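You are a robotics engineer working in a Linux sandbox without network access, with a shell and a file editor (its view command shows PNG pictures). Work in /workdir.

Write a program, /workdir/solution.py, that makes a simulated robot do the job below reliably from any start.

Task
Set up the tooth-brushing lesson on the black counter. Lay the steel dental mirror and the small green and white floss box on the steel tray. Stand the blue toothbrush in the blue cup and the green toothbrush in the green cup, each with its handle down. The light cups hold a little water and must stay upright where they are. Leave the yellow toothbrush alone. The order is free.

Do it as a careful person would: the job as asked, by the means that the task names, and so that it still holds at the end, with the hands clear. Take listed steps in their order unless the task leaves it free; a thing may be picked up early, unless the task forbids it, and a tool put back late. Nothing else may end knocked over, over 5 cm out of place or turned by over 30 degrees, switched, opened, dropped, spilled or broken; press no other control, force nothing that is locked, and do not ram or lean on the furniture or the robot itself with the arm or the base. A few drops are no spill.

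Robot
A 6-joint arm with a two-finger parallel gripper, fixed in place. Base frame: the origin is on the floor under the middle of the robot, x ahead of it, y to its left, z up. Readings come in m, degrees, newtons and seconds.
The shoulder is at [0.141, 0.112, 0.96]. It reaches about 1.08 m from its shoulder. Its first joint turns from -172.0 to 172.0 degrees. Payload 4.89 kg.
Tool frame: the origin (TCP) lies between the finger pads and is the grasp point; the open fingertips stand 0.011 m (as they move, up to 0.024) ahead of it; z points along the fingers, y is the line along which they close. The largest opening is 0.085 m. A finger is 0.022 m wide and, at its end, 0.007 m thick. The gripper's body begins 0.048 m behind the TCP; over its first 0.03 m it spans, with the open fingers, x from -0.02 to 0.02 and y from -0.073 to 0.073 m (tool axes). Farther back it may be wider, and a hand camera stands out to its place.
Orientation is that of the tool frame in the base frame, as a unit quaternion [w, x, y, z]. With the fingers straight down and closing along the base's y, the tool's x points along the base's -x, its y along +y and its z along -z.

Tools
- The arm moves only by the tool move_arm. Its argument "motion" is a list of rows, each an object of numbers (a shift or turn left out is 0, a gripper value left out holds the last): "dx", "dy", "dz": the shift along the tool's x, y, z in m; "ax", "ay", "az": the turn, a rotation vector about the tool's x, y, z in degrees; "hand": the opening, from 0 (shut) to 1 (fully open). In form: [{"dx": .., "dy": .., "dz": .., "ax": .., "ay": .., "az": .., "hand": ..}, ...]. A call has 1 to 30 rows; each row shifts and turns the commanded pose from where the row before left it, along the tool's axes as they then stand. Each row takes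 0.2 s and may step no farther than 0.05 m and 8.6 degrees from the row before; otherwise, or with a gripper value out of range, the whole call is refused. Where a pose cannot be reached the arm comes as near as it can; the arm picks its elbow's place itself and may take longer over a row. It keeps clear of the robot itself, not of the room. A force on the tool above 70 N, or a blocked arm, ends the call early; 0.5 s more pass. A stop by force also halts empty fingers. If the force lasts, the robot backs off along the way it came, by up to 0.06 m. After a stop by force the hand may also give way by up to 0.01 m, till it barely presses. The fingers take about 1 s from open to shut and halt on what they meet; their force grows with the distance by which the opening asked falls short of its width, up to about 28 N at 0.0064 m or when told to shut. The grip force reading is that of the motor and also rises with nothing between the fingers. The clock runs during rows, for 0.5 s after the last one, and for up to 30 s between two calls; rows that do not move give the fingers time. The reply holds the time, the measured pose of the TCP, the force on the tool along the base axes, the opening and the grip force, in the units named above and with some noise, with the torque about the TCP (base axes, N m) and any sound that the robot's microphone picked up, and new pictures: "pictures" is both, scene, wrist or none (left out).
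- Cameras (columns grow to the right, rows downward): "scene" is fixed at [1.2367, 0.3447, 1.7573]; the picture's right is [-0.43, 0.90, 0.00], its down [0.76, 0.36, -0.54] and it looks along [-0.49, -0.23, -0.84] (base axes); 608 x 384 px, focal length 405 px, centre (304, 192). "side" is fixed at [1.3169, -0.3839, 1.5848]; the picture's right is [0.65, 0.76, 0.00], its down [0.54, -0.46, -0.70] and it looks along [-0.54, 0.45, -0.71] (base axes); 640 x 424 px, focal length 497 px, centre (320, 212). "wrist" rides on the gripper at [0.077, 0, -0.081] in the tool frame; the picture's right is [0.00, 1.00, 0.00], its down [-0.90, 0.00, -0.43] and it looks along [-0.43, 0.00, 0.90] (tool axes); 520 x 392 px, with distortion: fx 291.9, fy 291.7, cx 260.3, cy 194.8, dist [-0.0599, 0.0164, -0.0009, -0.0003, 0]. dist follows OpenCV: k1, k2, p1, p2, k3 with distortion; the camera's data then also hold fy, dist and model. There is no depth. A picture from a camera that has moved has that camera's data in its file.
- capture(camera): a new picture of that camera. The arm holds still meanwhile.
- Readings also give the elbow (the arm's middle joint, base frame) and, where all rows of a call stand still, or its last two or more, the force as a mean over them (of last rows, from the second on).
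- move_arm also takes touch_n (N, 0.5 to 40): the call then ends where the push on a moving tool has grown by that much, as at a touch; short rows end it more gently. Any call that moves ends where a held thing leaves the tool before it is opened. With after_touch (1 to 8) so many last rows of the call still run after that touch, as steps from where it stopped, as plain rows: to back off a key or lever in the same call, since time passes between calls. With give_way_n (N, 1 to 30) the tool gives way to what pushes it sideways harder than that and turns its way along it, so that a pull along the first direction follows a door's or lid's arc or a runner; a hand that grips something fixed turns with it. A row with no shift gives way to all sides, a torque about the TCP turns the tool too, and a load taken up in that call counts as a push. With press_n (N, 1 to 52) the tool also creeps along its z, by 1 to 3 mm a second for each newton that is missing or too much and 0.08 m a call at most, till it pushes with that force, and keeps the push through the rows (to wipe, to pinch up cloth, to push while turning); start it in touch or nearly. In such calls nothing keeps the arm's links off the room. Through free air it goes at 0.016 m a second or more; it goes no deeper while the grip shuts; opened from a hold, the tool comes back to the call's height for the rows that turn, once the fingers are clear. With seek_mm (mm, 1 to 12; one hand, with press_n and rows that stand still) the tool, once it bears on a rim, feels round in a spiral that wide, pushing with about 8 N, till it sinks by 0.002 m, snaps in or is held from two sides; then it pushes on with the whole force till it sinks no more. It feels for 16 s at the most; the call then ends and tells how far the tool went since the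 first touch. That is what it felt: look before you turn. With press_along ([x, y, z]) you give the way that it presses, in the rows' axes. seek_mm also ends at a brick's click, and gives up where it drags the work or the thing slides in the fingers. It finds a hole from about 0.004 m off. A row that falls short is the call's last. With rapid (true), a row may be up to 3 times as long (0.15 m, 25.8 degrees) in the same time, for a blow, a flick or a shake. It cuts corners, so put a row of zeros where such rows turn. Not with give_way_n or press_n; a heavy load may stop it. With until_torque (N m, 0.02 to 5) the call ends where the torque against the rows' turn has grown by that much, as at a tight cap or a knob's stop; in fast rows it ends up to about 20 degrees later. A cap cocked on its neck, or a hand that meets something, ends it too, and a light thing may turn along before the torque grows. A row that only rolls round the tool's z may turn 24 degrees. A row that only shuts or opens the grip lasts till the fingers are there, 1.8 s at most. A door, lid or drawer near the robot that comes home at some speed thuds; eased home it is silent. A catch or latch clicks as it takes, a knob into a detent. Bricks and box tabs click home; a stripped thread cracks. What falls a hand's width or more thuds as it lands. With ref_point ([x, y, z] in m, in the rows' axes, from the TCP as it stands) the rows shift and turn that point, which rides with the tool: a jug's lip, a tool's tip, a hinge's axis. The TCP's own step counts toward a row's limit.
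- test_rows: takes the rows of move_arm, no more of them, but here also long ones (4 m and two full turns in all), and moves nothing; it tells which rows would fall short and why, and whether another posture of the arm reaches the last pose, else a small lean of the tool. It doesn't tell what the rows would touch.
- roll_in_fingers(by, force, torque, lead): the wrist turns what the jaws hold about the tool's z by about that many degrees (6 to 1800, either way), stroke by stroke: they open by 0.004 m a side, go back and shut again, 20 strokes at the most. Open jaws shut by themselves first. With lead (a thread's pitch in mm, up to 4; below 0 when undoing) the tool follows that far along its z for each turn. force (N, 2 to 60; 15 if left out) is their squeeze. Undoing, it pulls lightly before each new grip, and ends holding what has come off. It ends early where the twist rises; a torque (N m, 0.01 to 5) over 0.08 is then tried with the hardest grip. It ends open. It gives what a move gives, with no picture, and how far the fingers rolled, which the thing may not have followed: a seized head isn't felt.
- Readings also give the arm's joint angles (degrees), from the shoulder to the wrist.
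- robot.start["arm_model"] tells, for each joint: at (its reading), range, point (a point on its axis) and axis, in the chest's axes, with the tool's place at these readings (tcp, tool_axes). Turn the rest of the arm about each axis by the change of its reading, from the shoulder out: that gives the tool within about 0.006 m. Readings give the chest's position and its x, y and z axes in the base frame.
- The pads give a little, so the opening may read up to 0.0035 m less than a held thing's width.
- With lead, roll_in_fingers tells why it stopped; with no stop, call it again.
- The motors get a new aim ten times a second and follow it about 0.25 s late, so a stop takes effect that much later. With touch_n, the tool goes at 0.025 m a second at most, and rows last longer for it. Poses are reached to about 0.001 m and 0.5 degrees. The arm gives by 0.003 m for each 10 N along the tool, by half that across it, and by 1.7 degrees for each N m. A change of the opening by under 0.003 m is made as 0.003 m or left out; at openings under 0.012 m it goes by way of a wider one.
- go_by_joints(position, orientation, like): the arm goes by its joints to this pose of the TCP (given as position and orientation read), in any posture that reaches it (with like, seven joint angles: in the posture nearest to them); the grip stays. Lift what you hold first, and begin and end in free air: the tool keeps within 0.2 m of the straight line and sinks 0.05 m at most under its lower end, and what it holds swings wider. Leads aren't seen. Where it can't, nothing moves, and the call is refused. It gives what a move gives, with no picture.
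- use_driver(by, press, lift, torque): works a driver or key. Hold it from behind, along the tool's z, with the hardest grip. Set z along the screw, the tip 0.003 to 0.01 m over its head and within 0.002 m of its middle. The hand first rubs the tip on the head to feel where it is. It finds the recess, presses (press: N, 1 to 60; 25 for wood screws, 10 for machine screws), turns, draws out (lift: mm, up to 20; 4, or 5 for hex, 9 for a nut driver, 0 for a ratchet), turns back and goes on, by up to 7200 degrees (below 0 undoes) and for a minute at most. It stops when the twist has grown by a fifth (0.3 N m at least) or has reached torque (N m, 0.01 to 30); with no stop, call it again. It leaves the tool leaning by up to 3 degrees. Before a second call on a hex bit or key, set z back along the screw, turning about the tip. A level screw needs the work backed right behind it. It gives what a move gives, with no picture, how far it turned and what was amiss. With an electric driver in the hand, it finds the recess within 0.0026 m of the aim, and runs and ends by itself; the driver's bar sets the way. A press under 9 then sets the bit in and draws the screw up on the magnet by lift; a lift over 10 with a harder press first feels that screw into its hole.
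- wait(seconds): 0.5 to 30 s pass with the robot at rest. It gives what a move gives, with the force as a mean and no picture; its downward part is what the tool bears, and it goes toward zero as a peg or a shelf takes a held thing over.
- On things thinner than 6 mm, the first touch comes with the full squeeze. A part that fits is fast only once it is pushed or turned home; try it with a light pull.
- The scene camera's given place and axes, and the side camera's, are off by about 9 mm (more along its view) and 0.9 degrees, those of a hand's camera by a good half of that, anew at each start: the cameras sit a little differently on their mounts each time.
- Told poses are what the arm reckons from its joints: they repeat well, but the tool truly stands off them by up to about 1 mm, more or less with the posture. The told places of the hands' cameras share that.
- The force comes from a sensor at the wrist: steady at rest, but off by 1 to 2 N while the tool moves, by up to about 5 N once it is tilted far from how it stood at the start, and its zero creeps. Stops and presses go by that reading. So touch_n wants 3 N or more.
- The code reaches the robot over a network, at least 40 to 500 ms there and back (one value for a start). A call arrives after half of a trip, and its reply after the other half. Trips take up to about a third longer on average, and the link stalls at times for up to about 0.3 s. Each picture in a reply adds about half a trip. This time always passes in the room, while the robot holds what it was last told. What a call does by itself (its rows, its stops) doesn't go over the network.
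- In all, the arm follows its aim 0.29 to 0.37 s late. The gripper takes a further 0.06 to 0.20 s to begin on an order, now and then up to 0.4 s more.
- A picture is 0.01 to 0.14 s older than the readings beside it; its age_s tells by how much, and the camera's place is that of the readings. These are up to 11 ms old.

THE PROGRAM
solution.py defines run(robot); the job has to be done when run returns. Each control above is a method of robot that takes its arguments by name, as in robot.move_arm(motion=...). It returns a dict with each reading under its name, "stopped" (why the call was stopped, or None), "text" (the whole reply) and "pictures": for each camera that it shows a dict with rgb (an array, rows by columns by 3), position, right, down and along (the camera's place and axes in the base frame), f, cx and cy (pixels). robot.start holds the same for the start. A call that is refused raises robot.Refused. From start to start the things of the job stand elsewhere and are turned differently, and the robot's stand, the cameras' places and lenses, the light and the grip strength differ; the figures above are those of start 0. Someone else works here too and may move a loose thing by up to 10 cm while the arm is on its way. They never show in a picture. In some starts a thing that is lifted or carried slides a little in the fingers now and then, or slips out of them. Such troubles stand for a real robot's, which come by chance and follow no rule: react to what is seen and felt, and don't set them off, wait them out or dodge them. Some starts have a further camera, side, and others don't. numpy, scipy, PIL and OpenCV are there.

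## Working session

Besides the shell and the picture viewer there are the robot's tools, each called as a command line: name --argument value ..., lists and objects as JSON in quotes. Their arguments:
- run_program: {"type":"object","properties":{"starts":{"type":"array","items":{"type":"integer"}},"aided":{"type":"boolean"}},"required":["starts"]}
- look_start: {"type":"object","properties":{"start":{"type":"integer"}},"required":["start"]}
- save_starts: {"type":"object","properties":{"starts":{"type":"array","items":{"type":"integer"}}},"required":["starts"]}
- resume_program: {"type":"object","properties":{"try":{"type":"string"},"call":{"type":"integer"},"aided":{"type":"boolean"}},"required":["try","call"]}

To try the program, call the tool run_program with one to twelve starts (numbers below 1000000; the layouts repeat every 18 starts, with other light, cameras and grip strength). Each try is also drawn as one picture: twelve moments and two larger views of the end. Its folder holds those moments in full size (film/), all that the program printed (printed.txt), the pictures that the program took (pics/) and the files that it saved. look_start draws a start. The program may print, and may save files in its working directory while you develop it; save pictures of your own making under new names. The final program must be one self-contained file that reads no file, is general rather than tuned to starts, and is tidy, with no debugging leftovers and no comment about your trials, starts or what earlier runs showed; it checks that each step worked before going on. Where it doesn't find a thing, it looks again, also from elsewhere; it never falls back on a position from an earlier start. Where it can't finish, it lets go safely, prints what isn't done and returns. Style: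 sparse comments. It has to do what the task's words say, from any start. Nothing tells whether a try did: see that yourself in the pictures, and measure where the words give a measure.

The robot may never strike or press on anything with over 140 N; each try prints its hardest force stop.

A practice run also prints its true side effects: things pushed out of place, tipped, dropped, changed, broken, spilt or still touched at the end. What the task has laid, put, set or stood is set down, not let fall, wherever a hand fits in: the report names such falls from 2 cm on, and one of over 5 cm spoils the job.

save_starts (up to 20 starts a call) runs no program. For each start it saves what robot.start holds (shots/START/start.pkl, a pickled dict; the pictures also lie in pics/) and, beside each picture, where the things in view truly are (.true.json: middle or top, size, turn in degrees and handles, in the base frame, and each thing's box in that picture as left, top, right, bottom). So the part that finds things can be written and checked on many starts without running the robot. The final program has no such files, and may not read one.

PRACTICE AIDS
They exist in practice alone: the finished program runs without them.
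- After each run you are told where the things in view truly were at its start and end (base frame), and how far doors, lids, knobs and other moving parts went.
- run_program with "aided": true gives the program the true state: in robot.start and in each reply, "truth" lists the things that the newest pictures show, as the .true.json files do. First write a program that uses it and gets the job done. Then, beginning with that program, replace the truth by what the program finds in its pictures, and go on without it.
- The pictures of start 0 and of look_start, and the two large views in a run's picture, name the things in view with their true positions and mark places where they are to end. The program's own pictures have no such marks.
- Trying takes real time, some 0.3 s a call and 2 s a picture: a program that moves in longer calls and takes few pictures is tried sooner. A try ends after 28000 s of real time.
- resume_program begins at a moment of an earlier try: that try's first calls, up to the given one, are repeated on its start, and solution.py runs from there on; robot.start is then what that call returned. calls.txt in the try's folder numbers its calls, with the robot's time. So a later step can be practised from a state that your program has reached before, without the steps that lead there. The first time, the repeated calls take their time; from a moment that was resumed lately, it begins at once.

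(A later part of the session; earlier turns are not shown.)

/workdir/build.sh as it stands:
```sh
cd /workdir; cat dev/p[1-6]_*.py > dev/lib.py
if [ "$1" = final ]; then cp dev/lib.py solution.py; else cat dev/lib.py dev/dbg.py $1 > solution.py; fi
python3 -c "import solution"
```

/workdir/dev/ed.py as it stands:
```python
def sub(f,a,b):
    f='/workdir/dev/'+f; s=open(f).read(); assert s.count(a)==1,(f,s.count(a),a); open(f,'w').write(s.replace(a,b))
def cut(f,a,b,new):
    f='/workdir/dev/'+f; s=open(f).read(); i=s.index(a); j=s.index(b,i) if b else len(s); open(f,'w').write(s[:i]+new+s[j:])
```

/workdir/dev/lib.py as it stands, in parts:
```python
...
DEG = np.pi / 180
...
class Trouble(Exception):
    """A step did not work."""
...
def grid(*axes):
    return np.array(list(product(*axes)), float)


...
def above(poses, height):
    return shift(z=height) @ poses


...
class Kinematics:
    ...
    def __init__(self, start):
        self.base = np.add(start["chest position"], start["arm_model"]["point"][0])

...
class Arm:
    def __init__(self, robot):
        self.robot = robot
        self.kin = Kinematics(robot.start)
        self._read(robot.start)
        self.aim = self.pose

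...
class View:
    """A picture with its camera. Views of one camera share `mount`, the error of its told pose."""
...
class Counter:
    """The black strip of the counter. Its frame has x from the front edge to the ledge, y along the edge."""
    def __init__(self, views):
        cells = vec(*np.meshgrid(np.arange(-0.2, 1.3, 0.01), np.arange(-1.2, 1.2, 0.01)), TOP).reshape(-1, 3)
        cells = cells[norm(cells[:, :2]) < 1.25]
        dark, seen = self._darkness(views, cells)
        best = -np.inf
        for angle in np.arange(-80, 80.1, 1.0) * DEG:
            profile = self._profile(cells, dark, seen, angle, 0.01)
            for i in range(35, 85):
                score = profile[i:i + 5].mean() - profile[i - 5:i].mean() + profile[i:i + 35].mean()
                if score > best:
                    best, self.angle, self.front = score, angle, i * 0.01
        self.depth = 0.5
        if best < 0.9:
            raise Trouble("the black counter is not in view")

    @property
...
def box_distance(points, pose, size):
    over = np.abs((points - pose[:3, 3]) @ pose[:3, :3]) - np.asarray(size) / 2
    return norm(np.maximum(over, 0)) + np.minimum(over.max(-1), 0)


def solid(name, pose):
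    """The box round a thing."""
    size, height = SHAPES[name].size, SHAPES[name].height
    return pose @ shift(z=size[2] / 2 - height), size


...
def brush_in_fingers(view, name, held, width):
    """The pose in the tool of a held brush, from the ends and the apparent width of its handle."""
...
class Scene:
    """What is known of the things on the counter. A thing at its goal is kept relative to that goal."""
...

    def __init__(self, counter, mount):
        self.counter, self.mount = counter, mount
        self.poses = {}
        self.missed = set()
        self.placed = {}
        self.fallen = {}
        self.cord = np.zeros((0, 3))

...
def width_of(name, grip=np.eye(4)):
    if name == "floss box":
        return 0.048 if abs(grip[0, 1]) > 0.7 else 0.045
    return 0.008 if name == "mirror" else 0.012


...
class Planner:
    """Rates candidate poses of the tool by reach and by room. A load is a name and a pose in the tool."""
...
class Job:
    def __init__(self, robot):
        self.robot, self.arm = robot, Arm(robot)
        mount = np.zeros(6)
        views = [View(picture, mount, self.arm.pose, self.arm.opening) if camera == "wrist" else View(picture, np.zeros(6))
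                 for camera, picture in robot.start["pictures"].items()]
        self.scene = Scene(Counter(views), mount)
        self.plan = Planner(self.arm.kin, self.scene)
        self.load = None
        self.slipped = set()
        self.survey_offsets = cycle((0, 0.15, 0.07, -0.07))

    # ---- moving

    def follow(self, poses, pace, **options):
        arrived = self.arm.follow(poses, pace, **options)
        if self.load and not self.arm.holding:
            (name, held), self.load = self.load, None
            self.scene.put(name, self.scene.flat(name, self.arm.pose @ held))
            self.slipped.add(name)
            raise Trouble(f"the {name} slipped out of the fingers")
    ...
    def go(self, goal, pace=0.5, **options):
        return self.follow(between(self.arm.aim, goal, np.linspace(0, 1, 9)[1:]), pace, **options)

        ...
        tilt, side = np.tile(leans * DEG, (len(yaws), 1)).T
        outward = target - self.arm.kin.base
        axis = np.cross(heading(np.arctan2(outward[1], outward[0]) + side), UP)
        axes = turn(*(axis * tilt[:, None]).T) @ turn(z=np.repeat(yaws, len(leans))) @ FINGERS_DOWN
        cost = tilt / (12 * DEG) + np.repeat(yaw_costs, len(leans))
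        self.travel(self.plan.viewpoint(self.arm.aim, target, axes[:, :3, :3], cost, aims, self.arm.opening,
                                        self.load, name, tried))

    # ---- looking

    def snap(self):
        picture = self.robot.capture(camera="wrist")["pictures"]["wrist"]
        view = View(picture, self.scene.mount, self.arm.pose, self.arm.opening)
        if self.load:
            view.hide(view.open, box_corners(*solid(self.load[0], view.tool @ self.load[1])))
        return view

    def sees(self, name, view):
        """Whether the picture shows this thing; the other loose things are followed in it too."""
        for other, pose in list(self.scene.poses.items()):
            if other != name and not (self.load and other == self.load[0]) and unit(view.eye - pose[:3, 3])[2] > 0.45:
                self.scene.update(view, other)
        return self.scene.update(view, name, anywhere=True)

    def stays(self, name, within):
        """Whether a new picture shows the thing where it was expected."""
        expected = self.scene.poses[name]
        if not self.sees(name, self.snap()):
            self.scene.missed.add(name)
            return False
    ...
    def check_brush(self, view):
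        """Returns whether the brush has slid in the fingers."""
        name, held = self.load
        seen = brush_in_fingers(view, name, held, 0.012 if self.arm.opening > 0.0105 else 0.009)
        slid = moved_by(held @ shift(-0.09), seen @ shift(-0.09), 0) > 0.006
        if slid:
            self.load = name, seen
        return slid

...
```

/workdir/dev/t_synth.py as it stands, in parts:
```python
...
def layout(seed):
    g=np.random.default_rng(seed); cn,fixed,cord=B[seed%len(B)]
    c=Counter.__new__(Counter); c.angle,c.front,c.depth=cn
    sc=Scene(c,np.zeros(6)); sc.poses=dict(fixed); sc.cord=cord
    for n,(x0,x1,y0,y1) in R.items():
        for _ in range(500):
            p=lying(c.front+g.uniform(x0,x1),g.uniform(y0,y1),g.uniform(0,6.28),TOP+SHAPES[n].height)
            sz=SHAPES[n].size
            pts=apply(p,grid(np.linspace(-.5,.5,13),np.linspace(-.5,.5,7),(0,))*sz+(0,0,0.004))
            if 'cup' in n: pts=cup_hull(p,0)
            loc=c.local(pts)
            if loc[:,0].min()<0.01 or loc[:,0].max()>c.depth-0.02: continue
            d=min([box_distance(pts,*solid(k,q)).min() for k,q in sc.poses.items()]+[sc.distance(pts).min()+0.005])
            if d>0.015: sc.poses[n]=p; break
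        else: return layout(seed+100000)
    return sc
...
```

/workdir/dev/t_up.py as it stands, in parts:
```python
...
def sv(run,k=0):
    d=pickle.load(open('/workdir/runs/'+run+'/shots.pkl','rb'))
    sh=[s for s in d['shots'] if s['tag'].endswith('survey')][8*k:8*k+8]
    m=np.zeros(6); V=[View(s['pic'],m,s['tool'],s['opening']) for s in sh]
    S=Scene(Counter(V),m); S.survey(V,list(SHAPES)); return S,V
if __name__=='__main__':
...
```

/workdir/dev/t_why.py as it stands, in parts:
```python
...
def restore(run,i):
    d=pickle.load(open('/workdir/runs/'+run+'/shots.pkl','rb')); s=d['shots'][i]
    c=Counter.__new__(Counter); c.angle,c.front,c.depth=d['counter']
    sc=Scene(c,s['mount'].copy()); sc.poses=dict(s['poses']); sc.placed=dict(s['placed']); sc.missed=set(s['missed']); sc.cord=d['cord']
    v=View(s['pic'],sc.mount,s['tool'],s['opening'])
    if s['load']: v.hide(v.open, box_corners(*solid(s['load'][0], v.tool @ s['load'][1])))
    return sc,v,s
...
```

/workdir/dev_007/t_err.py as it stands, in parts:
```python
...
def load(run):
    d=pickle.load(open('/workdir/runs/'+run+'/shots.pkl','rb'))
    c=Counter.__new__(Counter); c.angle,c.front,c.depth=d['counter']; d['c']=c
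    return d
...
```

run_program --starts '[21,29,35,31,24,44]' --aided true

```text
start 21: the program ran to its end; ended at 390 s after 220 calls; force stops 0; side effects: carton was dropped, not set down; floss box was let fall 8 cm into its place; picture: runs/020_start21/film.png
truly, at the start (base frame, m): dental mirror middle [0.82, 0.045, 0.784], turned 95.0 degrees; steel instrument tray middle [0.944, -0.027, 0.789], turned -94.0 degrees; floss box middle [0.601, -0.157, 0.789], turned -71.0 degrees; toothbrush middle [0.641, 0.402, 0.787], turned 47.0 degrees; rinse cup middle [0.694, 0.133, 0.82], turned -164.0 degrees; toothbrush middle [0.862, -0.273, 0.787], turned 157.0 degrees; rinse cup middle [0.768, -0.135, 0.82], turned 18.0 degrees
truly, at the end (base frame, m): dental mirror middle [0.915, -0.031, 0.788], turned -94.0 degrees; steel instrument tray middle [0.944, -0.027, 0.789], turned -94.0 degrees; floss box middle [0.969, -0.03, 0.793], turned 86.0 degrees; toothbrush middle [0.72, 0.155, 0.863], turned 41.0 degrees; rinse cup middle [0.697, 0.135, 0.82], turned -163.0 degrees; toothbrush middle [0.769, -0.11, 0.866], turned 88.0 degrees; rinse cup middle [0.768, -0.135, 0.82], turned 19.0 degrees; toothbrush middle [0.75, 0.431, 0.787], turned -90.0 degrees; socket switch middle [1.046, 0.31, 0.85], turned to -0.0 degrees (shut 0.0, open 14.0); scanner plug middle [1.034, 0.35, 0.847], turned -90.0 degrees
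truly, parts that move: socket switch turns from 0 (shut) to 14 (open) degrees: -0 at the start, -0 to -0 on the way, -0 at the end; laptop lid turns from 0 (shut) to 125 (open) degrees: 108.1 at the start, 108.1 to 108.1 on the way, 108.1 at the end; socket switch turns from 0 (shut) to 14 (open) degrees: -0 at the start, -0 to -0 on the way, -0 at the end; socket switch turns from 0 (shut) to 14 (open) degrees: -0 at the start, -0 to -0 on the way, -0 at the end
the mirror slipped out of the fingers
the floss box slipped out of the fingers
the green brush slipped out of the fingers
the blue brush slipped out of the fingers

start 29: the program ran to its end; ended at 312 s after 186 calls; force stops 0; side effects: carton was dropped, not set down; floss box was let fall 6 cm into its place; picture: runs/020_start29/film.png
truly, at the start (base frame, m): dental mirror middle [0.648, 0.14, 0.784], turned -169.0 degrees; steel instrument tray middle [0.842, -0.093, 0.789], turned 138.0 degrees; floss box middle [0.636, 0.005, 0.789], turned -50.0 degrees; toothbrush middle [0.852, 0.388, 0.787], turned -132.0 degrees; rinse cup middle [0.96, 0.111, 0.82], turned -36.0 degrees; toothbrush middle [0.766, -0.333, 0.787], turned 134.0 degrees; rinse cup middle [1.01, -0.327, 0.82], turned 79.0 degrees; mouth scanner middle [0.32, 0.345, 0.644], turned -86.0 degrees
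truly, at the end (base frame, m): dental mirror middle [0.817, -0.109, 0.788], turned 139.0 degrees; steel instrument tray middle [0.842, -0.093, 0.789], turned 138.0 degrees; floss box middle [0.859, -0.076, 0.793], turned 139.0 degrees; toothbrush middle [0.989, 0.097, 0.863], turned -24.0 degrees; rinse cup middle [0.961, 0.112, 0.82], turned -38.0 degrees; toothbrush middle [1.015, -0.357, 0.863], turned -80.0 degrees; rinse cup middle [1.01, -0.327, 0.82], turned 79.0 degrees; socket switch middle [1.046, 0.31, 0.85], turned to -0.0 degrees (shut 0.0, open 14.0); scanner plug middle [1.034, 0.35, 0.847], turned -90.0 degrees; socket switch middle [1.046, 0.39, 0.85], turned to -0.0 degrees (shut 0.0, open 14.0)
truly, parts that move: socket switch turns from 0 (shut) to 14 (open) degrees: -0 at the start, -0 to -0 on the way, -0 at the end; laptop lid turns from 0 (shut) to 125 (open) degrees: 108.1 at the start, 108.1 to 108.1 on the way, 108.1 at the end; socket switch turns from 0 (shut) to 14 (open) degrees: -0 at the start, -0 to -0 on the way, -0 at the end; socket switch turns from 0 (shut) to 14 (open) degrees: -0 at the start, -0 to -0 on the way, -0 at the end; first upper drawer slides from 0 (shut) to 300 (open) mm: 0 at the start, 0 to 0 on the way, 0 at the end; first medium drawer slides from 0 (shut) to 300 (open) mm: 0 at the start, 0 to 0 on the way, 0 at the end
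the mirror slipped out of the fingers
the floss box slipped out of the fingers
the green brush slipped out of the fingers
the blue brush slipped out of the fingers

start 35: the program ran to its end; ended at 305 s after 184 calls; force stops 0; side effects: none; picture: runs/020_start35/film.png
truly, at the start (base frame, m): dental mirror middle [0.63, -0.153, 0.784], turned 77.0 degrees; steel instrument tray middle [0.916, -0.063, 0.789], turned 94.0 degrees; floss box middle [0.707, -0.141, 0.789], turned 128.0 degrees; toothbrush middle [0.928, 0.193, 0.787], turned 24.0 degrees; rinse cup middle [0.735, 0.046, 0.82], turned -6.0 degrees; toothbrush middle [0.739, -0.378, 0.787], turned 20.0 degrees; rinse cup middle [0.94, -0.402, 0.82], turned 174.0 degrees
truly, at the end (base frame, m): dental mirror middle [0.884, -0.058, 0.788], turned 93.0 degrees; steel instrument tray middle [0.916, -0.063, 0.789], turned 94.0 degrees; floss box middle [0.933, -0.061, 0.793], turned 91.0 degrees; toothbrush middle [0.726, 0.07, 0.866], turned 112.0 degrees; rinse cup middle [0.735, 0.046, 0.82], turned -6.0 degrees; toothbrush middle [0.957, -0.428, 0.863], turned -57.0 degrees; rinse cup middle [0.94, -0.402, 0.82], turned 174.0 degrees; toothbrush middle [0.748, 0.307, 0.788], turned -88.0 degrees
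truly, parts that move: socket switch turns from 0 (shut) to 14 (open) degrees: -0 at the start, -0 to -0 on the way, -0 at the end; laptop lid turns from 0 (shut) to 125 (open) degrees: 108.1 at the start, 108.1 to 108.1 on the way, 108.1 at the end; socket switch turns from 0 (shut) to 14 (open) degrees: -0 at the start, -0 to -0 on the way, -0 at the end; socket switch turns from 0 (shut) to 14 (open) degrees: -0 at the start, -0 to -0 on the way, -0 at the end; first upper drawer slides from 0 (shut) to 300 (open) mm: 0 at the start, 0 to 0 on the way, 0 at the end; first medium drawer slides from 0 (shut) to 300 (open) mm: 0 at the start, 0 to 0 on the way, 0 at the end
the mirror slipped out of the fingers
the floss box slipped out of the fingers
the green brush slipped out of the fingers
the blue brush slipped out of the fingers

start 31: the program ran to its end; ended at 393 s after 209 calls; force stops 0; side effects: none; picture: runs/020_start31/film.png
truly, at the start (base frame, m): dental mirror middle [0.655, 0.041, 0.784], turned 97.0 degrees; steel instrument tray middle [0.88, 0.092, 0.789], turned 0.0 degrees; floss box middle [0.865, -0.068, 0.789], turned -172.0 degrees; toothbrush middle [0.852, 0.461, 0.787], turned -54.0 degrees; rinse cup middle [0.682, 0.279, 0.82], turned -134.0 degrees; toothbrush middle [0.802, -0.328, 0.787], turned -85.0 degrees; rinse cup middle [0.675, -0.119, 0.82], turned 111.0 degrees
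truly, at the end (base frame, m): dental mirror middle [0.877, 0.121, 0.788], turned -180.0 degrees; steel instrument tray middle [0.88, 0.092, 0.789], turned 0.0 degrees; floss box middle [0.879, 0.07, 0.793], turned 0.0 degrees; toothbrush middle [0.697, 0.301, 0.866], turned 58.0 degrees; rinse cup middle [0.682, 0.28, 0.82], turned -134.0 degrees; toothbrush middle [0.677, -0.093, 0.866], turned 90.0 degrees; rinse cup middle [0.675, -0.119, 0.82], turned 111.0 degrees; toothbrush middle [0.75, 0.527, 0.787], turned -90.0 degrees
truly, parts that move: socket switch turns from 0 (shut) to 14 (open) degrees: -0 at the start, -0 to -0 on the way, -0 at the end; socket switch turns from 0 (shut) to 14 (open) degrees: -0 at the start, -0 to -0 on the way, -0 at the end; laptop lid turns from 0 (shut) to 125 (open) degrees: 108.1 at the start, 108.1 to 108.1 on the way, 108.1 at the end; socket switch turns from 0 (shut) to 14 (open) degrees: -0 at the start, -0 to -0 on the way, -0 at the end; first upper drawer slides from 0 (shut) to 300 (open) mm: 0 at the start, 0 to 0 on the way, 0 at the end
the mirror slipped out of the fingers
the floss box slipped out of the fingers
the green brush slipped out of the fingers
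the blue brush slipped out of the fingers

start 24: the program ran to its end; ended at 383 s after 196 calls; force stops 0; side effects: none; picture: runs/020_start24/film.png
truly, at the start (base frame, m): dental mirror middle [0.595, 0.178, 0.784], turned -172.0 degrees; steel instrument tray middle [0.83, 0.175, 0.789], turned 0.0 degrees; floss box middle [0.574, 0.043, 0.789], turned 175.0 degrees; toothbrush middle [0.729, 0.421, 0.787], turned -16.0 degrees; rinse cup middle [0.767, 0.336, 0.82], turned -90.0 degrees; toothbrush middle [0.595, -0.254, 0.787], turned 119.0 degrees; rinse cup middle [0.79, -0.159, 0.82], turned -113.0 degrees
truly, at the end (base frame, m): dental mirror middle [0.82, 0.145, 0.788], turned -180.0 degrees; steel instrument tray middle [0.83, 0.175, 0.789], turned 0.0 degrees; floss box middle [0.83, 0.202, 0.793], turned -89.0 degrees; toothbrush middle [0.787, 0.352, 0.866], turned 40.0 degrees; rinse cup middle [0.767, 0.336, 0.82], turned -90.0 degrees; toothbrush middle [0.815, -0.148, 0.866], turned 14.0 degrees; rinse cup middle [0.79, -0.159, 0.82], turned -113.0 degrees; scanner plug middle [0.984, 0.35, 0.847], turned -90.0 degrees; socket switch middle [0.996, 0.31, 0.85], turned to -0.0 degrees (shut 0.0, open 14.0); socket switch middle [0.996, 0.39, 0.85], turned to -0.0 degrees (shut 0.0, open 14.0); toothbrush middle [0.7, 0.61, 0.787], turned -90.0 degrees
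truly, parts that move: socket switch turns from 0 (shut) to 14 (open) degrees: -0 at the start, -0 to -0 on the way, -0 at the end; socket switch turns from 0 (shut) to 14 (open) degrees: -0 at the start, -0 to -0 on the way, -0 at the end; laptop lid turns from 0 (shut) to 125 (open) degrees: 108.1 at the start, 108.1 to 108.1 on the way, 108.1 at the end; socket switch turns from 0 (shut) to 14 (open) degrees: -0 at the start, -0 to -0 on the way, -0 at the end; first upper drawer slides from 0 (shut) to 300 (open) mm: 0 at the start, 0 to 0 on the way, 0 at the end
the mirror slipped out of the fingers
the floss box slipped out of the fingers
the green brush slipped out of the fingers
the blue brush slipped out of the fingers

start 44: the program ran to its end; ended at 424 s after 190 calls; force stops 0; side effects: none; picture: runs/020_start44/film.png
truly, at the start (base frame, m): dental mirror middle [0.791, 0.017, 0.784], turned 0.0 degrees; steel instrument tray middle [0.993, -0.144, 0.789], turned -89.0 degrees; floss box middle [0.733, -0.039, 0.789], turned -114.0 degrees; toothbrush middle [0.681, 0.254, 0.787], turned -19.0 degrees; rinse cup middle [0.973, 0.157, 0.82], turned 40.0 degrees; toothbrush middle [0.733, -0.376, 0.787], turned 32.0 degrees; rinse cup middle [0.976, -0.413, 0.82], turned -152.0 degrees
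truly, at the end (base frame, m): dental mirror middle [0.965, -0.129, 0.788], turned -89.0 degrees; steel instrument tray middle [0.993, -0.144, 0.789], turned -89.0 degrees; floss box middle [1.009, -0.144, 0.793], turned -88.0 degrees; toothbrush middle [0.995, 0.175, 0.866], turned 46.0 degrees; rinse cup middle [0.973, 0.157, 0.82], turned 40.0 degrees; toothbrush middle [0.991, -0.437, 0.866], turned -56.0 degrees; rinse cup middle [0.976, -0.414, 0.82], turned -152.0 degrees; socket switch middle [1.096, 0.26, 0.85], turned to -0.0 degrees (shut 0.0, open 14.0); scanner plug middle [1.084, 0.3, 0.847], turned -90.0 degrees; toothbrush middle [0.797, 0.272, 0.787], turned -90.0 degrees; socket switch middle [1.096, 0.34, 0.85], turned to -0.0 degrees (shut 0.0, open 14.0)
truly, parts that move: socket switch turns from 0 (shut) to 14 (open) degrees: -0 at the start, -0 to -0 on the way, -0 at the end; socket switch turns from 0 (shut) to 14 (open) degrees: -0 at the start, -0 to -0 on the way, -0 at the end; laptop lid turns from 0 (shut) to 125 (open) degrees: 108.1 at the start, 108.1 to 108.1 on the way, 108.1 at the end; socket switch turns from 0 (shut) to 14 (open) degrees: -0 at the start, -0 to -0 on the way, -0 at the end; first upper drawer slides from 0 (shut) to 300 (open) mm: 0 at the start, 0 to 0 on the way, 0 at the end; trolley side cupboard door turns from 0 (shut) to 100 (open) degrees: 0 at the start, 0 to 0 on the way, 0 at the end; first medium drawer slides from 0 (shut) to 300 (open) mm: 0 at the start, 0 to 0 on the way, 0 at the end
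the floss box slipped out of the fingers
the green brush slipped out of the fingers
the blue brush slipped out of the fingers
```

```bash
cd /workdir; for r in 21 29 35 31 24 44; do echo == $r; grep -E "TROUBLE|NOT THERE|SLID|False|SHORT|DROP" runs/020_start$r/log.txt | grep -v "slipped out" | cut -c1-110 | tr -s ' '; done
```

```text
== 21
 53.6 DROP mirror lay_on_tray:mirror 31 [0.835 0.028 0.846] tilt 0
128.3 DROP floss box lay_on_tray:floss box 69 [ 0.953 -0.03 0.879] tilt 0
177.6 DROP green brush face_cup:green cup 67 [ 0.672 -0.274 0.916] tilt 71
192.7 p28 verify:green brush False {'green brush'}
203.0 pick green brush h [ 8. -0.] 0.032 False
242.2 p37 verify:green brush False {'green brush'}
319.1 DROP blue brush face_cup:blue cup 32 [0.649 0.194 0.888] tilt 24
331.2 p52 verify:blue brush False {'blue brush'}
== 29
 49.3 DROP mirror lay_on_tray:mirror 46 [0.781 0.011 0.841] tilt 0
114.6 DROP floss box lay_on_tray:floss box 68 [ 0.846 -0.07 0.861] tilt 0
163.7 DROP green brush face_cup:green cup 40 [ 0.785 -0.304 0.864] tilt 12
239.7 DROP blue brush face_cup:blue cup 31 [0.878 0.186 0.897] tilt 7
252.9 p40 verify:blue brush False {'blue brush'}
== 35
 52.7 DROP mirror lay_on_tray:mirror 19 [ 0.628 -0.161 0.843] tilt 0
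114.0 DROP floss box lay_on_tray:floss box 62 [ 0.908 -0.07 0.858] tilt 0
159.7 DROP green brush face_cup:green cup 24 [ 0.743 -0.368 0.837] tilt 8
227.0 DROP blue brush face_cup:blue cup 40 [0.803 0.083 0.9 ] tilt 2
242.3 p39 verify:blue brush False {'blue brush'}
== 31
 57.4 DROP mirror lay_on_tray:mirror 59 [0.843 0.06 0.851] tilt 0
119.0 DROP floss box lay_on_tray:floss box 53 [0.876 0.032 0.851] tilt 0
130.7 p20 stays:floss box NOT THERE 
136.6 p21 stays:floss box NOT THERE 
150.5 p24 stays:floss box NOT THERE {'floss box'}
214.5 DROP green brush stand_in_cup:green brush 24 [ 0.752 -0.208 0.947] tilt 68
230.2 p35 verify:green brush False {'green brush'}
309.0 DROP blue brush face_cup:blue cup 47 [0.726 0.203 0.928] tilt 32
325.0 p49 verify:blue brush False {'blue brush'}
357.0 p55 check_brush SLID
== 24
 55.0 DROP mirror lay_on_tray:mirror 56 [0.754 0.158 0.853] tilt 0
120.9 p18 stays:floss box NOT THERE 
141.3 DROP floss box lay_on_tray:floss box 46 [0.789 0.165 0.877] tilt 0
210.4 DROP green brush face_cup:green cup 40 [ 0.633 -0.283 0.867] tilt 25
299.3 DROP blue brush stand_in_cup:blue brush 32 [0.741 0.265 0.965] tilt 53
315.7 p44 verify:blue brush False {'blue brush'}
== 44
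103.1 DROP floss box lay_on_tray:floss box 53 [ 0.942 -0.116 0.851] tilt 0
169.6 DROP green brush face_cup:green cup 53 [ 0.778 -0.386 0.891] tilt 46
188.4 p23 verify:green brush False {'green brush'}
280.6 DROP blue brush face_cup:blue cup 77 [ 0.95 -0.02 0.92] tilt 64
297.9 p38 verify:blue brush False {'blue brush'}
312.0 pick blue brush h [24. -0.] 0.032 False
```

View /workdir/runs/020_start35/film.png

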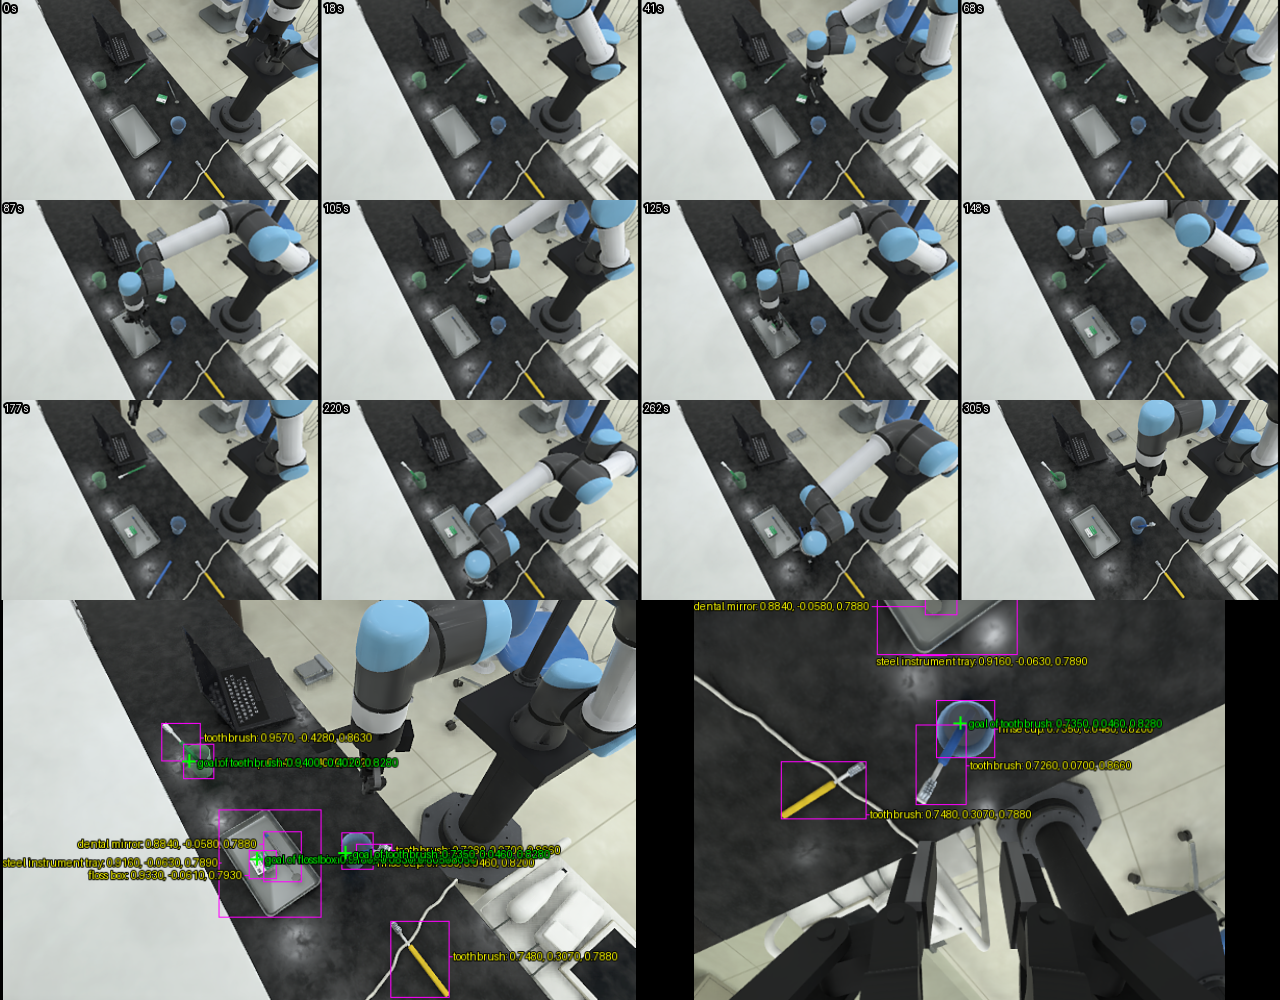

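```bash
cd /workdir; sh build.sh final; awk 'length>120{print FILENAME":"FNR": "length": "$0}' dev/p[1-6]_*.py; python3 -m pyflakes solution.py 2>&1 | head; python3 - <<'E'
import ast,re,collections
s=open('/workdir/solution.py').read(); t=ast.parse(s)
names=[n.name for n in ast.walk(t) if isinstance(n,(ast.FunctionDef,ast.ClassDef))]+[x.id for n in t.body if isinstance(n,ast.Assign) for tt in n.targets for x in ast.walk(tt) if isinstance(x,ast.Name)]
print([n for n in names if len(re.findall(r'\b'+n+r'\b',s))<2], len(s.splitlines()))
E
```

```text
dev/p1_core.py:127: 121:         q3 = np.arccos(np.clip((a * a + h * h - self.UPPER ** 2 - self.FORE ** 2) / (2 * self.UPPER * self.FORE), -1, 1))
dev/p3_shapes.py:103: 123:         blobs = cv2.GaussianBlur(value, (0, 0), self.blob / cell) - cv2.GaussianBlur(value, (0, 0), 2.5 * self.blob / cell)
dev/p4_scene.py:165: 122:         rise, slide, swing = grid(np.arange(-0.06, 0.1, 0.002), np.arange(-0.02, 0.021, 0.004), np.arange(-1, 1, 0.025)).T
dev/p4_scene.py:265: 123:                 (tall if "brush" in name and name in self.placed else low).append(box_distance(points, *solid(name, pose)))
dev/p5_plan.py:17: 121:     rest += [(-0.044, 0, -0.092, 0.019), (-0.044, 0, -0.112, 0.019), (0.083, 0, -0.095, 0.023), (0.055, 0, -0.117, 0.01)]
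dev/p6_job.py:9: 123:         views = [View(picture, mount, self.arm.pose, self.arm.opening) if camera == "wrist" else View(picture, np.zeros(6))
python3.13: No module named pyflakes
['run'] 1337
```

```bash
cd /workdir/dev; python3 - <<'E'
from ed import *
sub('p1_core.py','''        q3 = np.arccos(np.clip((a * a + h * h - self.UPPER ** 2 - self.FORE ** 2) / (2 * self.UPPER * self.FORE), -1, 1))
''','''        cosine = (a * a + h * h - self.UPPER ** 2 - self.FORE ** 2) / (2 * self.UPPER * self.FORE)
        q3 = np.arccos(np.clip(cosine, -1, 1))
''')
sub('p3_shapes.py','''        blobs = cv2.GaussianBlur(value, (0, 0), self.blob / cell) - cv2.GaussianBlur(value, (0, 0), 2.5 * self.blob / cell)
        order = np.argsort(-blobs.ravel())[:250]
        seeds = cells.reshape(-1, 3)[order[blobs.ravel()[order] > 0.06]]
''','''        blobs = np.subtract(*(cv2.GaussianBlur(value, (0, 0), k * self.blob / cell) for k in (1, 2.5))).ravel()
        order = np.argsort(-blobs)[:250]
        seeds = cells.reshape(-1, 3)[order[blobs[order] > 0.06]]
''')
sub('p4_scene.py','''        rise, slide, swing = grid(np.arange(-0.06, 0.1, 0.002), np.arange(-0.02, 0.021, 0.004), np.arange(-1, 1, 0.025)).T
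''','''        rise, slide, swing = grid(np.arange(-0.02, 0.1, 0.002), np.linspace(-0.02, 0.02, 11), np.linspace(-1, 1, 81)).T
''')
sub('p4_scene.py','''                (tall if "brush" in name and name in self.placed else low).append(box_distance(points, *solid(name, pose)))
''','''                standing = "brush" in name and name in self.placed
                (tall if standing else low).append(box_distance(points, *solid(name, pose)))
''')
sub('p5_plan.py','''    rest += [(-0.044, 0, -0.092, 0.019), (-0.044, 0, -0.112, 0.019), (0.083, 0, -0.095, 0.023), (0.055, 0, -0.117, 0.01)]
''','''    rest += [(-0.044, 0, z, 0.019) for z in (-0.092, -0.112)] + [(0.083, 0, -0.095, 0.023), (0.055, 0, -0.117, 0.01)]
''')
sub('p2_view.py','''        self.depth = 0.5
        if best < 0.9:
            raise Trouble("the black counter is not in view")
''','''        self.depth, self.found = 0.5, best > 0.9
''')
cut('p6_job.py','''        mount = np.zeros(6)
''','''    # ---- moving''','''        self.load = None
        self.slipped = set()
        self.survey_offsets = cycle((0, 0.15, 0.07, -0.07))
        self.scene = Scene(self.find_counter())
        self.plan = Planner(self.arm.kin, self.scene)

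''')
sub('p6_job.py','''    # ---- looking

''','''    # ---- looking

    def find_counter(self):
        pictures = self.robot.start["pictures"]
        for _ in range(3):
            counter = Counter([View(picture, np.zeros(6), self.arm.pose if camera == "wrist" else None, self.arm.opening)
                               for camera, picture in pictures.items()])
            if counter.found:
                return counter
            self.go(above(self.arm.aim, 0.06))
            pictures = {camera: self.robot.capture(camera=camera)["pictures"][camera] for camera in pictures}
        raise Trouble("the black counter is not in view")

''')
sub('p6_job.py','''            counter = Counter([View(picture, np.zeros(6), self.arm.pose if camera == "wrist" else None, self.arm.opening)
                               for camera, picture in pictures.items()])
''','''            tools = {"wrist": self.arm.pose}
            counter = Counter([View(picture, np.zeros(6), tools.get(camera), self.arm.opening)
                               for camera, picture in pictures.items()])
''')
sub('p4_scene.py','''    def __init__(self, counter, mount):
        self.counter, self.mount = counter, mount
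''','''    def __init__(self, counter):
        self.counter, self.mount = counter, np.zeros(6)
''')
sub('p6_job.py','''        seen = brush_in_fingers(view, name, held, 0.012 if self.arm.opening > 0.0105 else 0.009)
''','''        on_its_side = self.arm.opening < 0.0105
        seen = brush_in_fingers(view, name, held, 0.009 if on_its_side else width_of(name))
''')
sub('t_why.py',"sc=Scene(c,s['mount'].copy());","sc=Scene(c); sc.mount=s['mount'].copy();")
sub('t_up.py',"S=Scene(Counter(V),m);","S=Scene(Counter(V)); S.mount=m;")
sub('t_synth.py',"Scene(c,np.zeros(6))","Scene(c)")
E
cd ..; sh build.sh final; awk 'length>120{print FNR": "length}' solution.py; cd dev; export OMP_NUM_THREADS=1; python3 t_prop.py | cut -c1-150 | head -4; python3 t_synth.py 0 6; python3 - <<'E'
import glob,pickle
from lib import *
class R: pass
for f in sorted(glob.glob('/workdir/shots/*/start.pkl'))[:40:4]:
    r=R(); r.start=pickle.load(open(f,'rb')); c=Job(r).scene.counter; print(f.split('/')[-2],list(r.start['pictures']),round(c.angle/DEG),c.front,c.found)
E
cat p6_job.py
```

```text
019_start29 (10, 11, 12) mirror yyy true [0.743, 0.012, 0.798] 162.0 13 | flat err [128. -34. -14.] new err [ 2. -1.  2.] yaw 161 pitch -14 0.4s
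019_start29 (11, 12, 13) mirror yyy true [0.742, 0.013, 0.798] 162.0 12 | flat err [122. -38. -14.] new err [-1. -1.  2.] yaw 162 pitch -13 0.3s
019_start35 (33, 34, 35) green brush nyy true [0.992, -0.492, 0.83] -59.0 29 | flat err [  8.   8. -45.] new err [-1.  1. -3.] yaw -59 pitch -26 0.4s
019_start19 (18, 19, 20) green brush yyy true [0.718, -0.333, 0.787] 12.0 0 | flat err [-1. -1. -3.] new err [-1. -1. -3.] yaw 12 pitch 0 0.4s
6 failed 0 asides 0 time 6.833333333333333
0 ['scene', 'wrist', 'side'] 0 0.63 True
12 ['scene', 'wrist', 'side'] 0 0.5700000000000001 True
16 ['scene', 'wrist', 'side'] 0 0.53 True
2 ['scene', 'wrist', 'side'] -46 0.5700000000000001 True
23 ['scene', 'wrist', 'side'] 0 0.5700000000000001 True
27 ['scene', 'wrist', 'side'] -1 0.62 True
30 ['scene', 'wrist', 'side'] 0 0.5700000000000001 True
34 ['scene', 'wrist', 'side'] 0 0.52 True
5 ['scene', 'wrist', 'side'] 1 0.56 True
8 ['scene', 'wrist', 'side'] -1 0.61 True


# ---------------------------------------------------------------- the job

class Job:
    def __init__(self, robot):
        self.robot, self.arm = robot, Arm(robot)
        self.load = None
        self.slipped = set()
        self.survey_offsets = cycle((0, 0.15, 0.07, -0.07))
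        self.scene = Scene(self.find_counter())
        self.plan = Planner(self.arm.kin, self.scene)

    # ---- moving

    def follow(self, poses, pace, **options):
        arrived = self.arm.follow(poses, pace, **options)
        if self.load and not self.arm.holding:
            (name, held), self.load = self.load, None
            self.scene.put(name, self.scene.flat(name, self.arm.pose @ held))
            self.slipped.add(name)
            raise Trouble(f"the {name} slipped out of the fingers")
        return arrived

    def go(self, goal, pace=0.5, **options):
        return self.follow(between(self.arm.aim, goal, np.linspace(0, 1, 9)[1:]), pace, **options)

    def travel(self, goal):
        if not self.follow(self.plan.route(self.arm.aim, goal, self.arm.opening, self.load), 0.8 if self.load else 1):
            self.go(above(self.arm.aim, 0.03))
            raise Trouble("the arm was held up on its way")

    def hover(self, target, yaws, yaw_costs, aims, name=None, tried=()):
        """Points the hand at the target from above, leaning where reach, room or sight ask for it."""
        leans = np.vstack([(0, 0), grid(np.arange(6, 49, 6), (0,)), grid((12, 24, 36), np.arange(45, 360, 45))])
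        tilt, side = np.tile(leans * DEG, (len(yaws), 1)).T
        outward = target - self.arm.kin.base
        axis = np.cross(heading(np.arctan2(outward[1], outward[0]) + side), UP)
        axes = turn(*(axis * tilt[:, None]).T) @ turn(z=np.repeat(yaws, len(leans))) @ FINGERS_DOWN
        cost = tilt / (12 * DEG) + np.repeat(yaw_costs, len(leans))
        self.travel(self.plan.viewpoint(self.arm.aim, target, axes[:, :3, :3], cost, aims, self.arm.opening,
                                        self.load, name, tried))

    # ---- looking

    def find_counter(self):
        pictures = self.robot.start["pictures"]
        for _ in range(3):
            tools = {"wrist": self.arm.pose}
            counter = Counter([View(picture, np.zeros(6), tools.get(camera), self.arm.opening)
                               for camera, picture in pictures.items()])
            if counter.found:
                return counter
            self.go(above(self.arm.aim, 0.06))
            pictures = {camera: self.robot.capture(camera=camera)["pictures"][camera] for camera in pictures}
        raise Trouble("the black counter is not in view")

    def snap(self):
        picture = self.robot.capture(camera="wrist")["pictures"]["wrist"]
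        view = View(picture, self.scene.mount, self.arm.pose, self.arm.opening)
        if self.load:
            view.hide(view.open, box_corners(*solid(self.load[0], view.tool @ self.load[1])))
        return view

    def sees(self, name, view):
        """Whether the picture shows this thing; the other loose things are followed in it too."""
        for other, pose in list(self.scene.poses.items()):
            if other != name and not (self.load and other == self.load[0]) and unit(view.eye - pose[:3, 3])[2] > 0.45:
                self.scene.update(view, other)
        return self.scene.update(view, name, anywhere=True)

    def stays(self, name, within):
        """Whether a new picture shows the thing where it was expected."""
        expected = self.scene.poses[name]
        if not self.sees(name, self.snap()):
            self.scene.missed.add(name)
            return False
        return moved_by(expected, self.scene.poses[name]) < within

    def survey(self, names):
        """Looks along the whole counter, there and back, each time from other places."""
        counter, views, offset = self.scene.counter, [], next(self.survey_offsets)
        if self.arm.opening < 0.08:
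            self.arm.set_opening(FULL_OPENING)
        for side, along in product((1, -1), (0.5, 0.2, -0.1, -0.4)):
            yaws = counter.angle + side * np.array((90, 70, 110)) * DEG
            self.hover(counter.point(0.25, side * (along + offset)), yaws, (0, 1.5, 1.5), [(0, 0, 0.4), (0, 0, 0.45)])
            views.append(self.snap())
        self.scene.survey(views, names)

    def views_of(self, name):
        """Pictures of the place where the thing was last seen, each from another side."""
        tried = []
        for distance in (0.22, 0.3, 0.36) if name in self.scene.poses else ():
            yaws = yaw_of(self.arm.aim) + np.arange(8) * 45 * DEG
            aims = grid((0,), (0.09, -0.09) if self.load else (0,), (distance, distance + 0.06))
            self.hover(self.scene.poses[name][:3, 3], yaws, np.zeros(8), aims, name, tried)
            tried.append(self.arm.pose)
            yield self.snap()

    def locate(self, name):
        views, rod = [], SHAPES[name].rod
        for view in self.views_of(name):
            views.append(view)
            if self.sees(name, view) and not rod:
                return
        if rod and self.scene.triangulate(views, name):
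            return
        if not self.load:
            self.survey([name])
            if name not in self.scene.missed:
                return
        raise Trouble(f"the {name} is not to be seen")

    def verify(self, name):
        """Looks whether the thing is at its goal, and notes the answer."""
        scene, goal = self.scene, GOALS[name]
        for view in self.views_of(goal):
            pose = scene.at_goal(view, name) if self.sees(goal, view) else None
            if pose is not None:
                scene.put(name, pose, at_goal=True)
                return True
        if name in scene.placed:
            scene.put(name, scene.flat(name, scene.everything()[name]))
        scene.missed.add(name)
        return False

    # ---- taking

    def reach_for(self, name, grip, opening):
        """Brings the open fingers round the thing; returns whether it is seen to lie between them."""
        arm = self.arm
        if abs(arm.opening - opening) > 0.002:
            arm.set_opening(opening)
        self.travel(self.scene.poses[name] @ grip @ shift(z=-0.07))
        if not self.stays(name, 0.01):
            return False
        tool = self.scene.poses[name] @ grip
        if self.go(tool @ shift(z=-0.028)) and self.go(above(tool, 0.005), 0.2, touch_n=4):
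            depth = 0.008 if SHAPES[name].rod else 0
            if not self.go(above(tool, -depth), 0.05, touch_n=4) or depth:
                self.go(above(arm.pose, 0.0012))
            if self.stays(name, 0.012):
                return True
        self.go(tool @ shift(z=-0.07))
        return False

    def take(self, name):
        """Grasps and lifts the thing; returns whether this grasp can bring it to its goal."""
        arm, scene = self.arm, self.scene
        for attempt in range(4):
            if name in scene.missed or attempt == 2:
                self.locate(name)
            grip, opening, direct = self.plan.pick(name)
            tool = scene.poses[name] @ grip
            if self.reach_for(name, grip, opening):
                break
            self.plan.failed_grasps.append(tool)
        else:
            raise Trouble(f"the fingers did not get round the {name}")
        width = width_of(name, grip)
        if name == "floss box":
            arm.pinch(width)
        else:
            arm.set_opening(0)
        if not arm.holding or abs(arm.opening - width) > 0.004:
            arm.set_opening(opening)
            self.go(arm.aim @ shift(z=-0.07))
            self.plan.failed_grasps.append(tool)
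            raise Trouble(f"the fingers did not close on the {name}")
        held = inv(grip)
        held[[0, 2], 3] = (inv(arm.pose) @ scene.poses[name])[[0, 2], 3]
        self.load = name, held
        self.go(above(arm.aim, 0.03), 0.3)
        return direct

    # ---- delivering

    def let_go(self, retreat):
        """Opens the fingers and draws back; returns where the load was."""
        (name, held), self.load = self.load, None
        pose = self.arm.pose @ held
        self.arm.set_opening(release_opening(name))
        self.go(retreat, 0.3)
        return pose

    def lower(self, tool):
        """Lowers the load till it touches; it may hang lower than it was grasped."""
        self.go(above(tool, 0.04))
        self.go(above(tool, -0.012), 0.12, touch_n=3.5)
        if self.arm.pose[2, 3] - tool[2, 3] > 0.022:
            self.go(above(tool, 0.07))
            raise Trouble(f"the {self.load[0]} met something on its way down")
        return self.let_go(above(self.arm.aim, 0.07))

    def lay_on_tray(self, name):
        for _ in range(4):
            if "tray" in self.scene.missed:
                self.locate("tray")
            tool, cost = self.plan.onto_tray(*self.load)
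            if not np.isfinite(cost):
                raise Trouble(f"there is no room for the {name} on the tray")
            self.travel(above(tool, 0.07))
            if self.stays("tray", 0.008):
                return self.scene.flat(name, self.lower(tool))
        raise Trouble("the tray does not stay where it was seen")

    def put_aside(self):
        name = self.load[0]
        if "brush" in name:
            self.check_brush(self.snap())
        tool, cost = self.plan.onto_counter(*self.load, self.arm.pose[:3, 3])
        if not np.isfinite(cost):
            raise Trouble(f"there is no room to put down the {name}")
        self.travel(above(tool, 0.07))
        self.scene.put(name, self.scene.flat(name, self.lower(tool)))

    def check_brush(self, view):
        """Returns whether the brush has slid in the fingers."""
        name, held = self.load
        on_its_side = self.arm.opening < 0.0105
        seen = brush_in_fingers(view, name, held, 0.009 if on_its_side else width_of(name))
        slid = moved_by(held @ shift(-0.09), seen @ shift(-0.09), 0) > 0.006
        if slid:
            self.load = name, seen
        return slid

    def way_into_cup(self):
        entry, bottom, cost = self.plan.into_cup(*self.load)
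        if not np.isfinite(cost):
            raise Trouble(f"there is no room to reach into the {GOALS[self.load[0]]}")
        return entry, bottom

    def face_cup(self, cup):
        """Looks at the cup from beside it, with the brush already upright."""
        arm, scene = self.arm, self.scene
        for _ in range(3):
            entry, expected = self.way_into_cup()[0], scene.poses[cup]
            axes = between(entry, turn(z=yaw_of(entry)) @ FINGERS_DOWN, np.linspace(0, 0.8, 5))[:, :3, :3]
            aims = [(x, y, z) for z in (0.2, 0.25, 0.3) for x in (0, -0.04, 0.04) for y in (0.55 * z, -0.55 * z)]
            self.travel(self.plan.viewpoint(arm.aim, expected[:3, 3] + 0.04 * UP, axes, np.linspace(0, 2, 5), aims,
                                            arm.opening, self.load, cup))
            view = self.snap()
            self.check_brush(view)
            if not self.sees(cup, view):
                self.locate(cup)
            if moved_by(expected, scene.poses[cup], 0) < 0.01:
                return
        raise Trouble(f"the {cup} does not stay where it was seen")

    def stand_in_cup(self, name):
        arm, scene, cup = self.arm, self.scene, GOALS[name]
        for _ in range(3):
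            self.face_cup(cup)
            for _ in range(3):
                entry, bottom = self.way_into_cup()
                self.travel(entry)
                if not self.check_brush(self.snap()):
                    break
            self.go(bottom, 0.15, touch_n=3.5)
            seen, score, share = scene.track(self.snap(), cup, scene.poses[cup], 0.015)
            around = share < 0.3 or score > 0.45 and moved_by(seen, scene.poses[cup], 0) < 0.014
            if around and arm.pose[2, 3] - bottom[2, 3] < 0.03:
                pose = self.let_go(arm.aim @ shift(z=-0.05))
                return scene.poses[cup] @ in_cup(yaw_of(inv(scene.poses[cup]) @ pose), 30 * DEG)
            self.go(entry, 0.3)
        raise Trouble(f"the {name} did not go into the {cup}")

    def deliver(self, name):
        scene, goal = self.scene, GOALS[name]
        if goal in scene.fallen:
            raise Trouble(f"the {goal} lies on its side and is left as it is")
        if goal in scene.missed:
            self.locate(goal)
        lay_again = goal == "tray" and name in self.slipped  # even if it fell onto the tray
        self.slipped.discard(name)
        if name in scene.missed and name in scene.poses and not lay_again:
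            if moved_by(scene.poses[name], scene.poses[goal], 0) < 0.2 and self.verify(name):
                return
        if not self.take(name):
            return self.put_aside()
        scene.put(name, self.stand_in_cup(name) if "brush" in name else self.lay_on_tray(name), at_goal=True)
        if not self.verify(name):
            raise Trouble(f"the {name} is not seen at the {goal}")

    def free_hand(self):
        """Puts down what is still held: at a free place, or else right where it is."""
        for _ in range(2):
            if self.load:
                self.attempt(self.put_aside)
        if self.load:
            name = self.load[0]
            self.go(above(self.arm.aim, TOP - self.arm.aim[2, 3]), 0.2, touch_n=3.5)
            self.scene.put(name, self.scene.flat(name, self.let_go(self.arm.aim @ shift(z=-0.07))))

    def attempt(self, step, *arguments):
        try:
            step(*arguments)
        except (Trouble, self.robot.Refused) as trouble:
            print(trouble)

    def work(self):
        scene = self.scene
        self.survey(list(SHAPES))
        if scene.missed:
            self.survey([name for name in SHAPES if name in scene.missed])
        tries = dict.fromkeys(GOALS, 0)
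        for _ in range(3):
            while todo := [name for name in GOALS if name not in scene.placed and tries[name] < 5]:
                name = min(todo, key=lambda name: tries[name] // 3)
                tries[name] += 5 if GOALS[name] in scene.fallen else 1
                self.attempt(self.deliver, name)
                self.attempt(self.free_hand)
                if name not in scene.placed:
                    scene.missed.add(name)
            done = list(scene.placed)
            for name in done:
                self.attempt(self.verify, name)
            if len(scene.placed) == len(done):
                break


def run(robot):
    done = {}
    try:
        job = Job(robot)
        done = job.scene.placed
        job.work()
    except (Trouble, robot.Refused) as trouble:
        print(trouble)
    for name, goal in GOALS.items():
        if name not in done:
            print(f"Not done: the {name} is not {'on' if goal == 'tray' else 'in'} the {goal}.")
```

```bash
cd /workdir; sh build.sh final; grep -cE "truth|pickle|open\(|_say|DROP" solution.py; md5sum solution.py
```

```text
0
8db6051e37aade28e60a28f0ac34af24  solution.py
```

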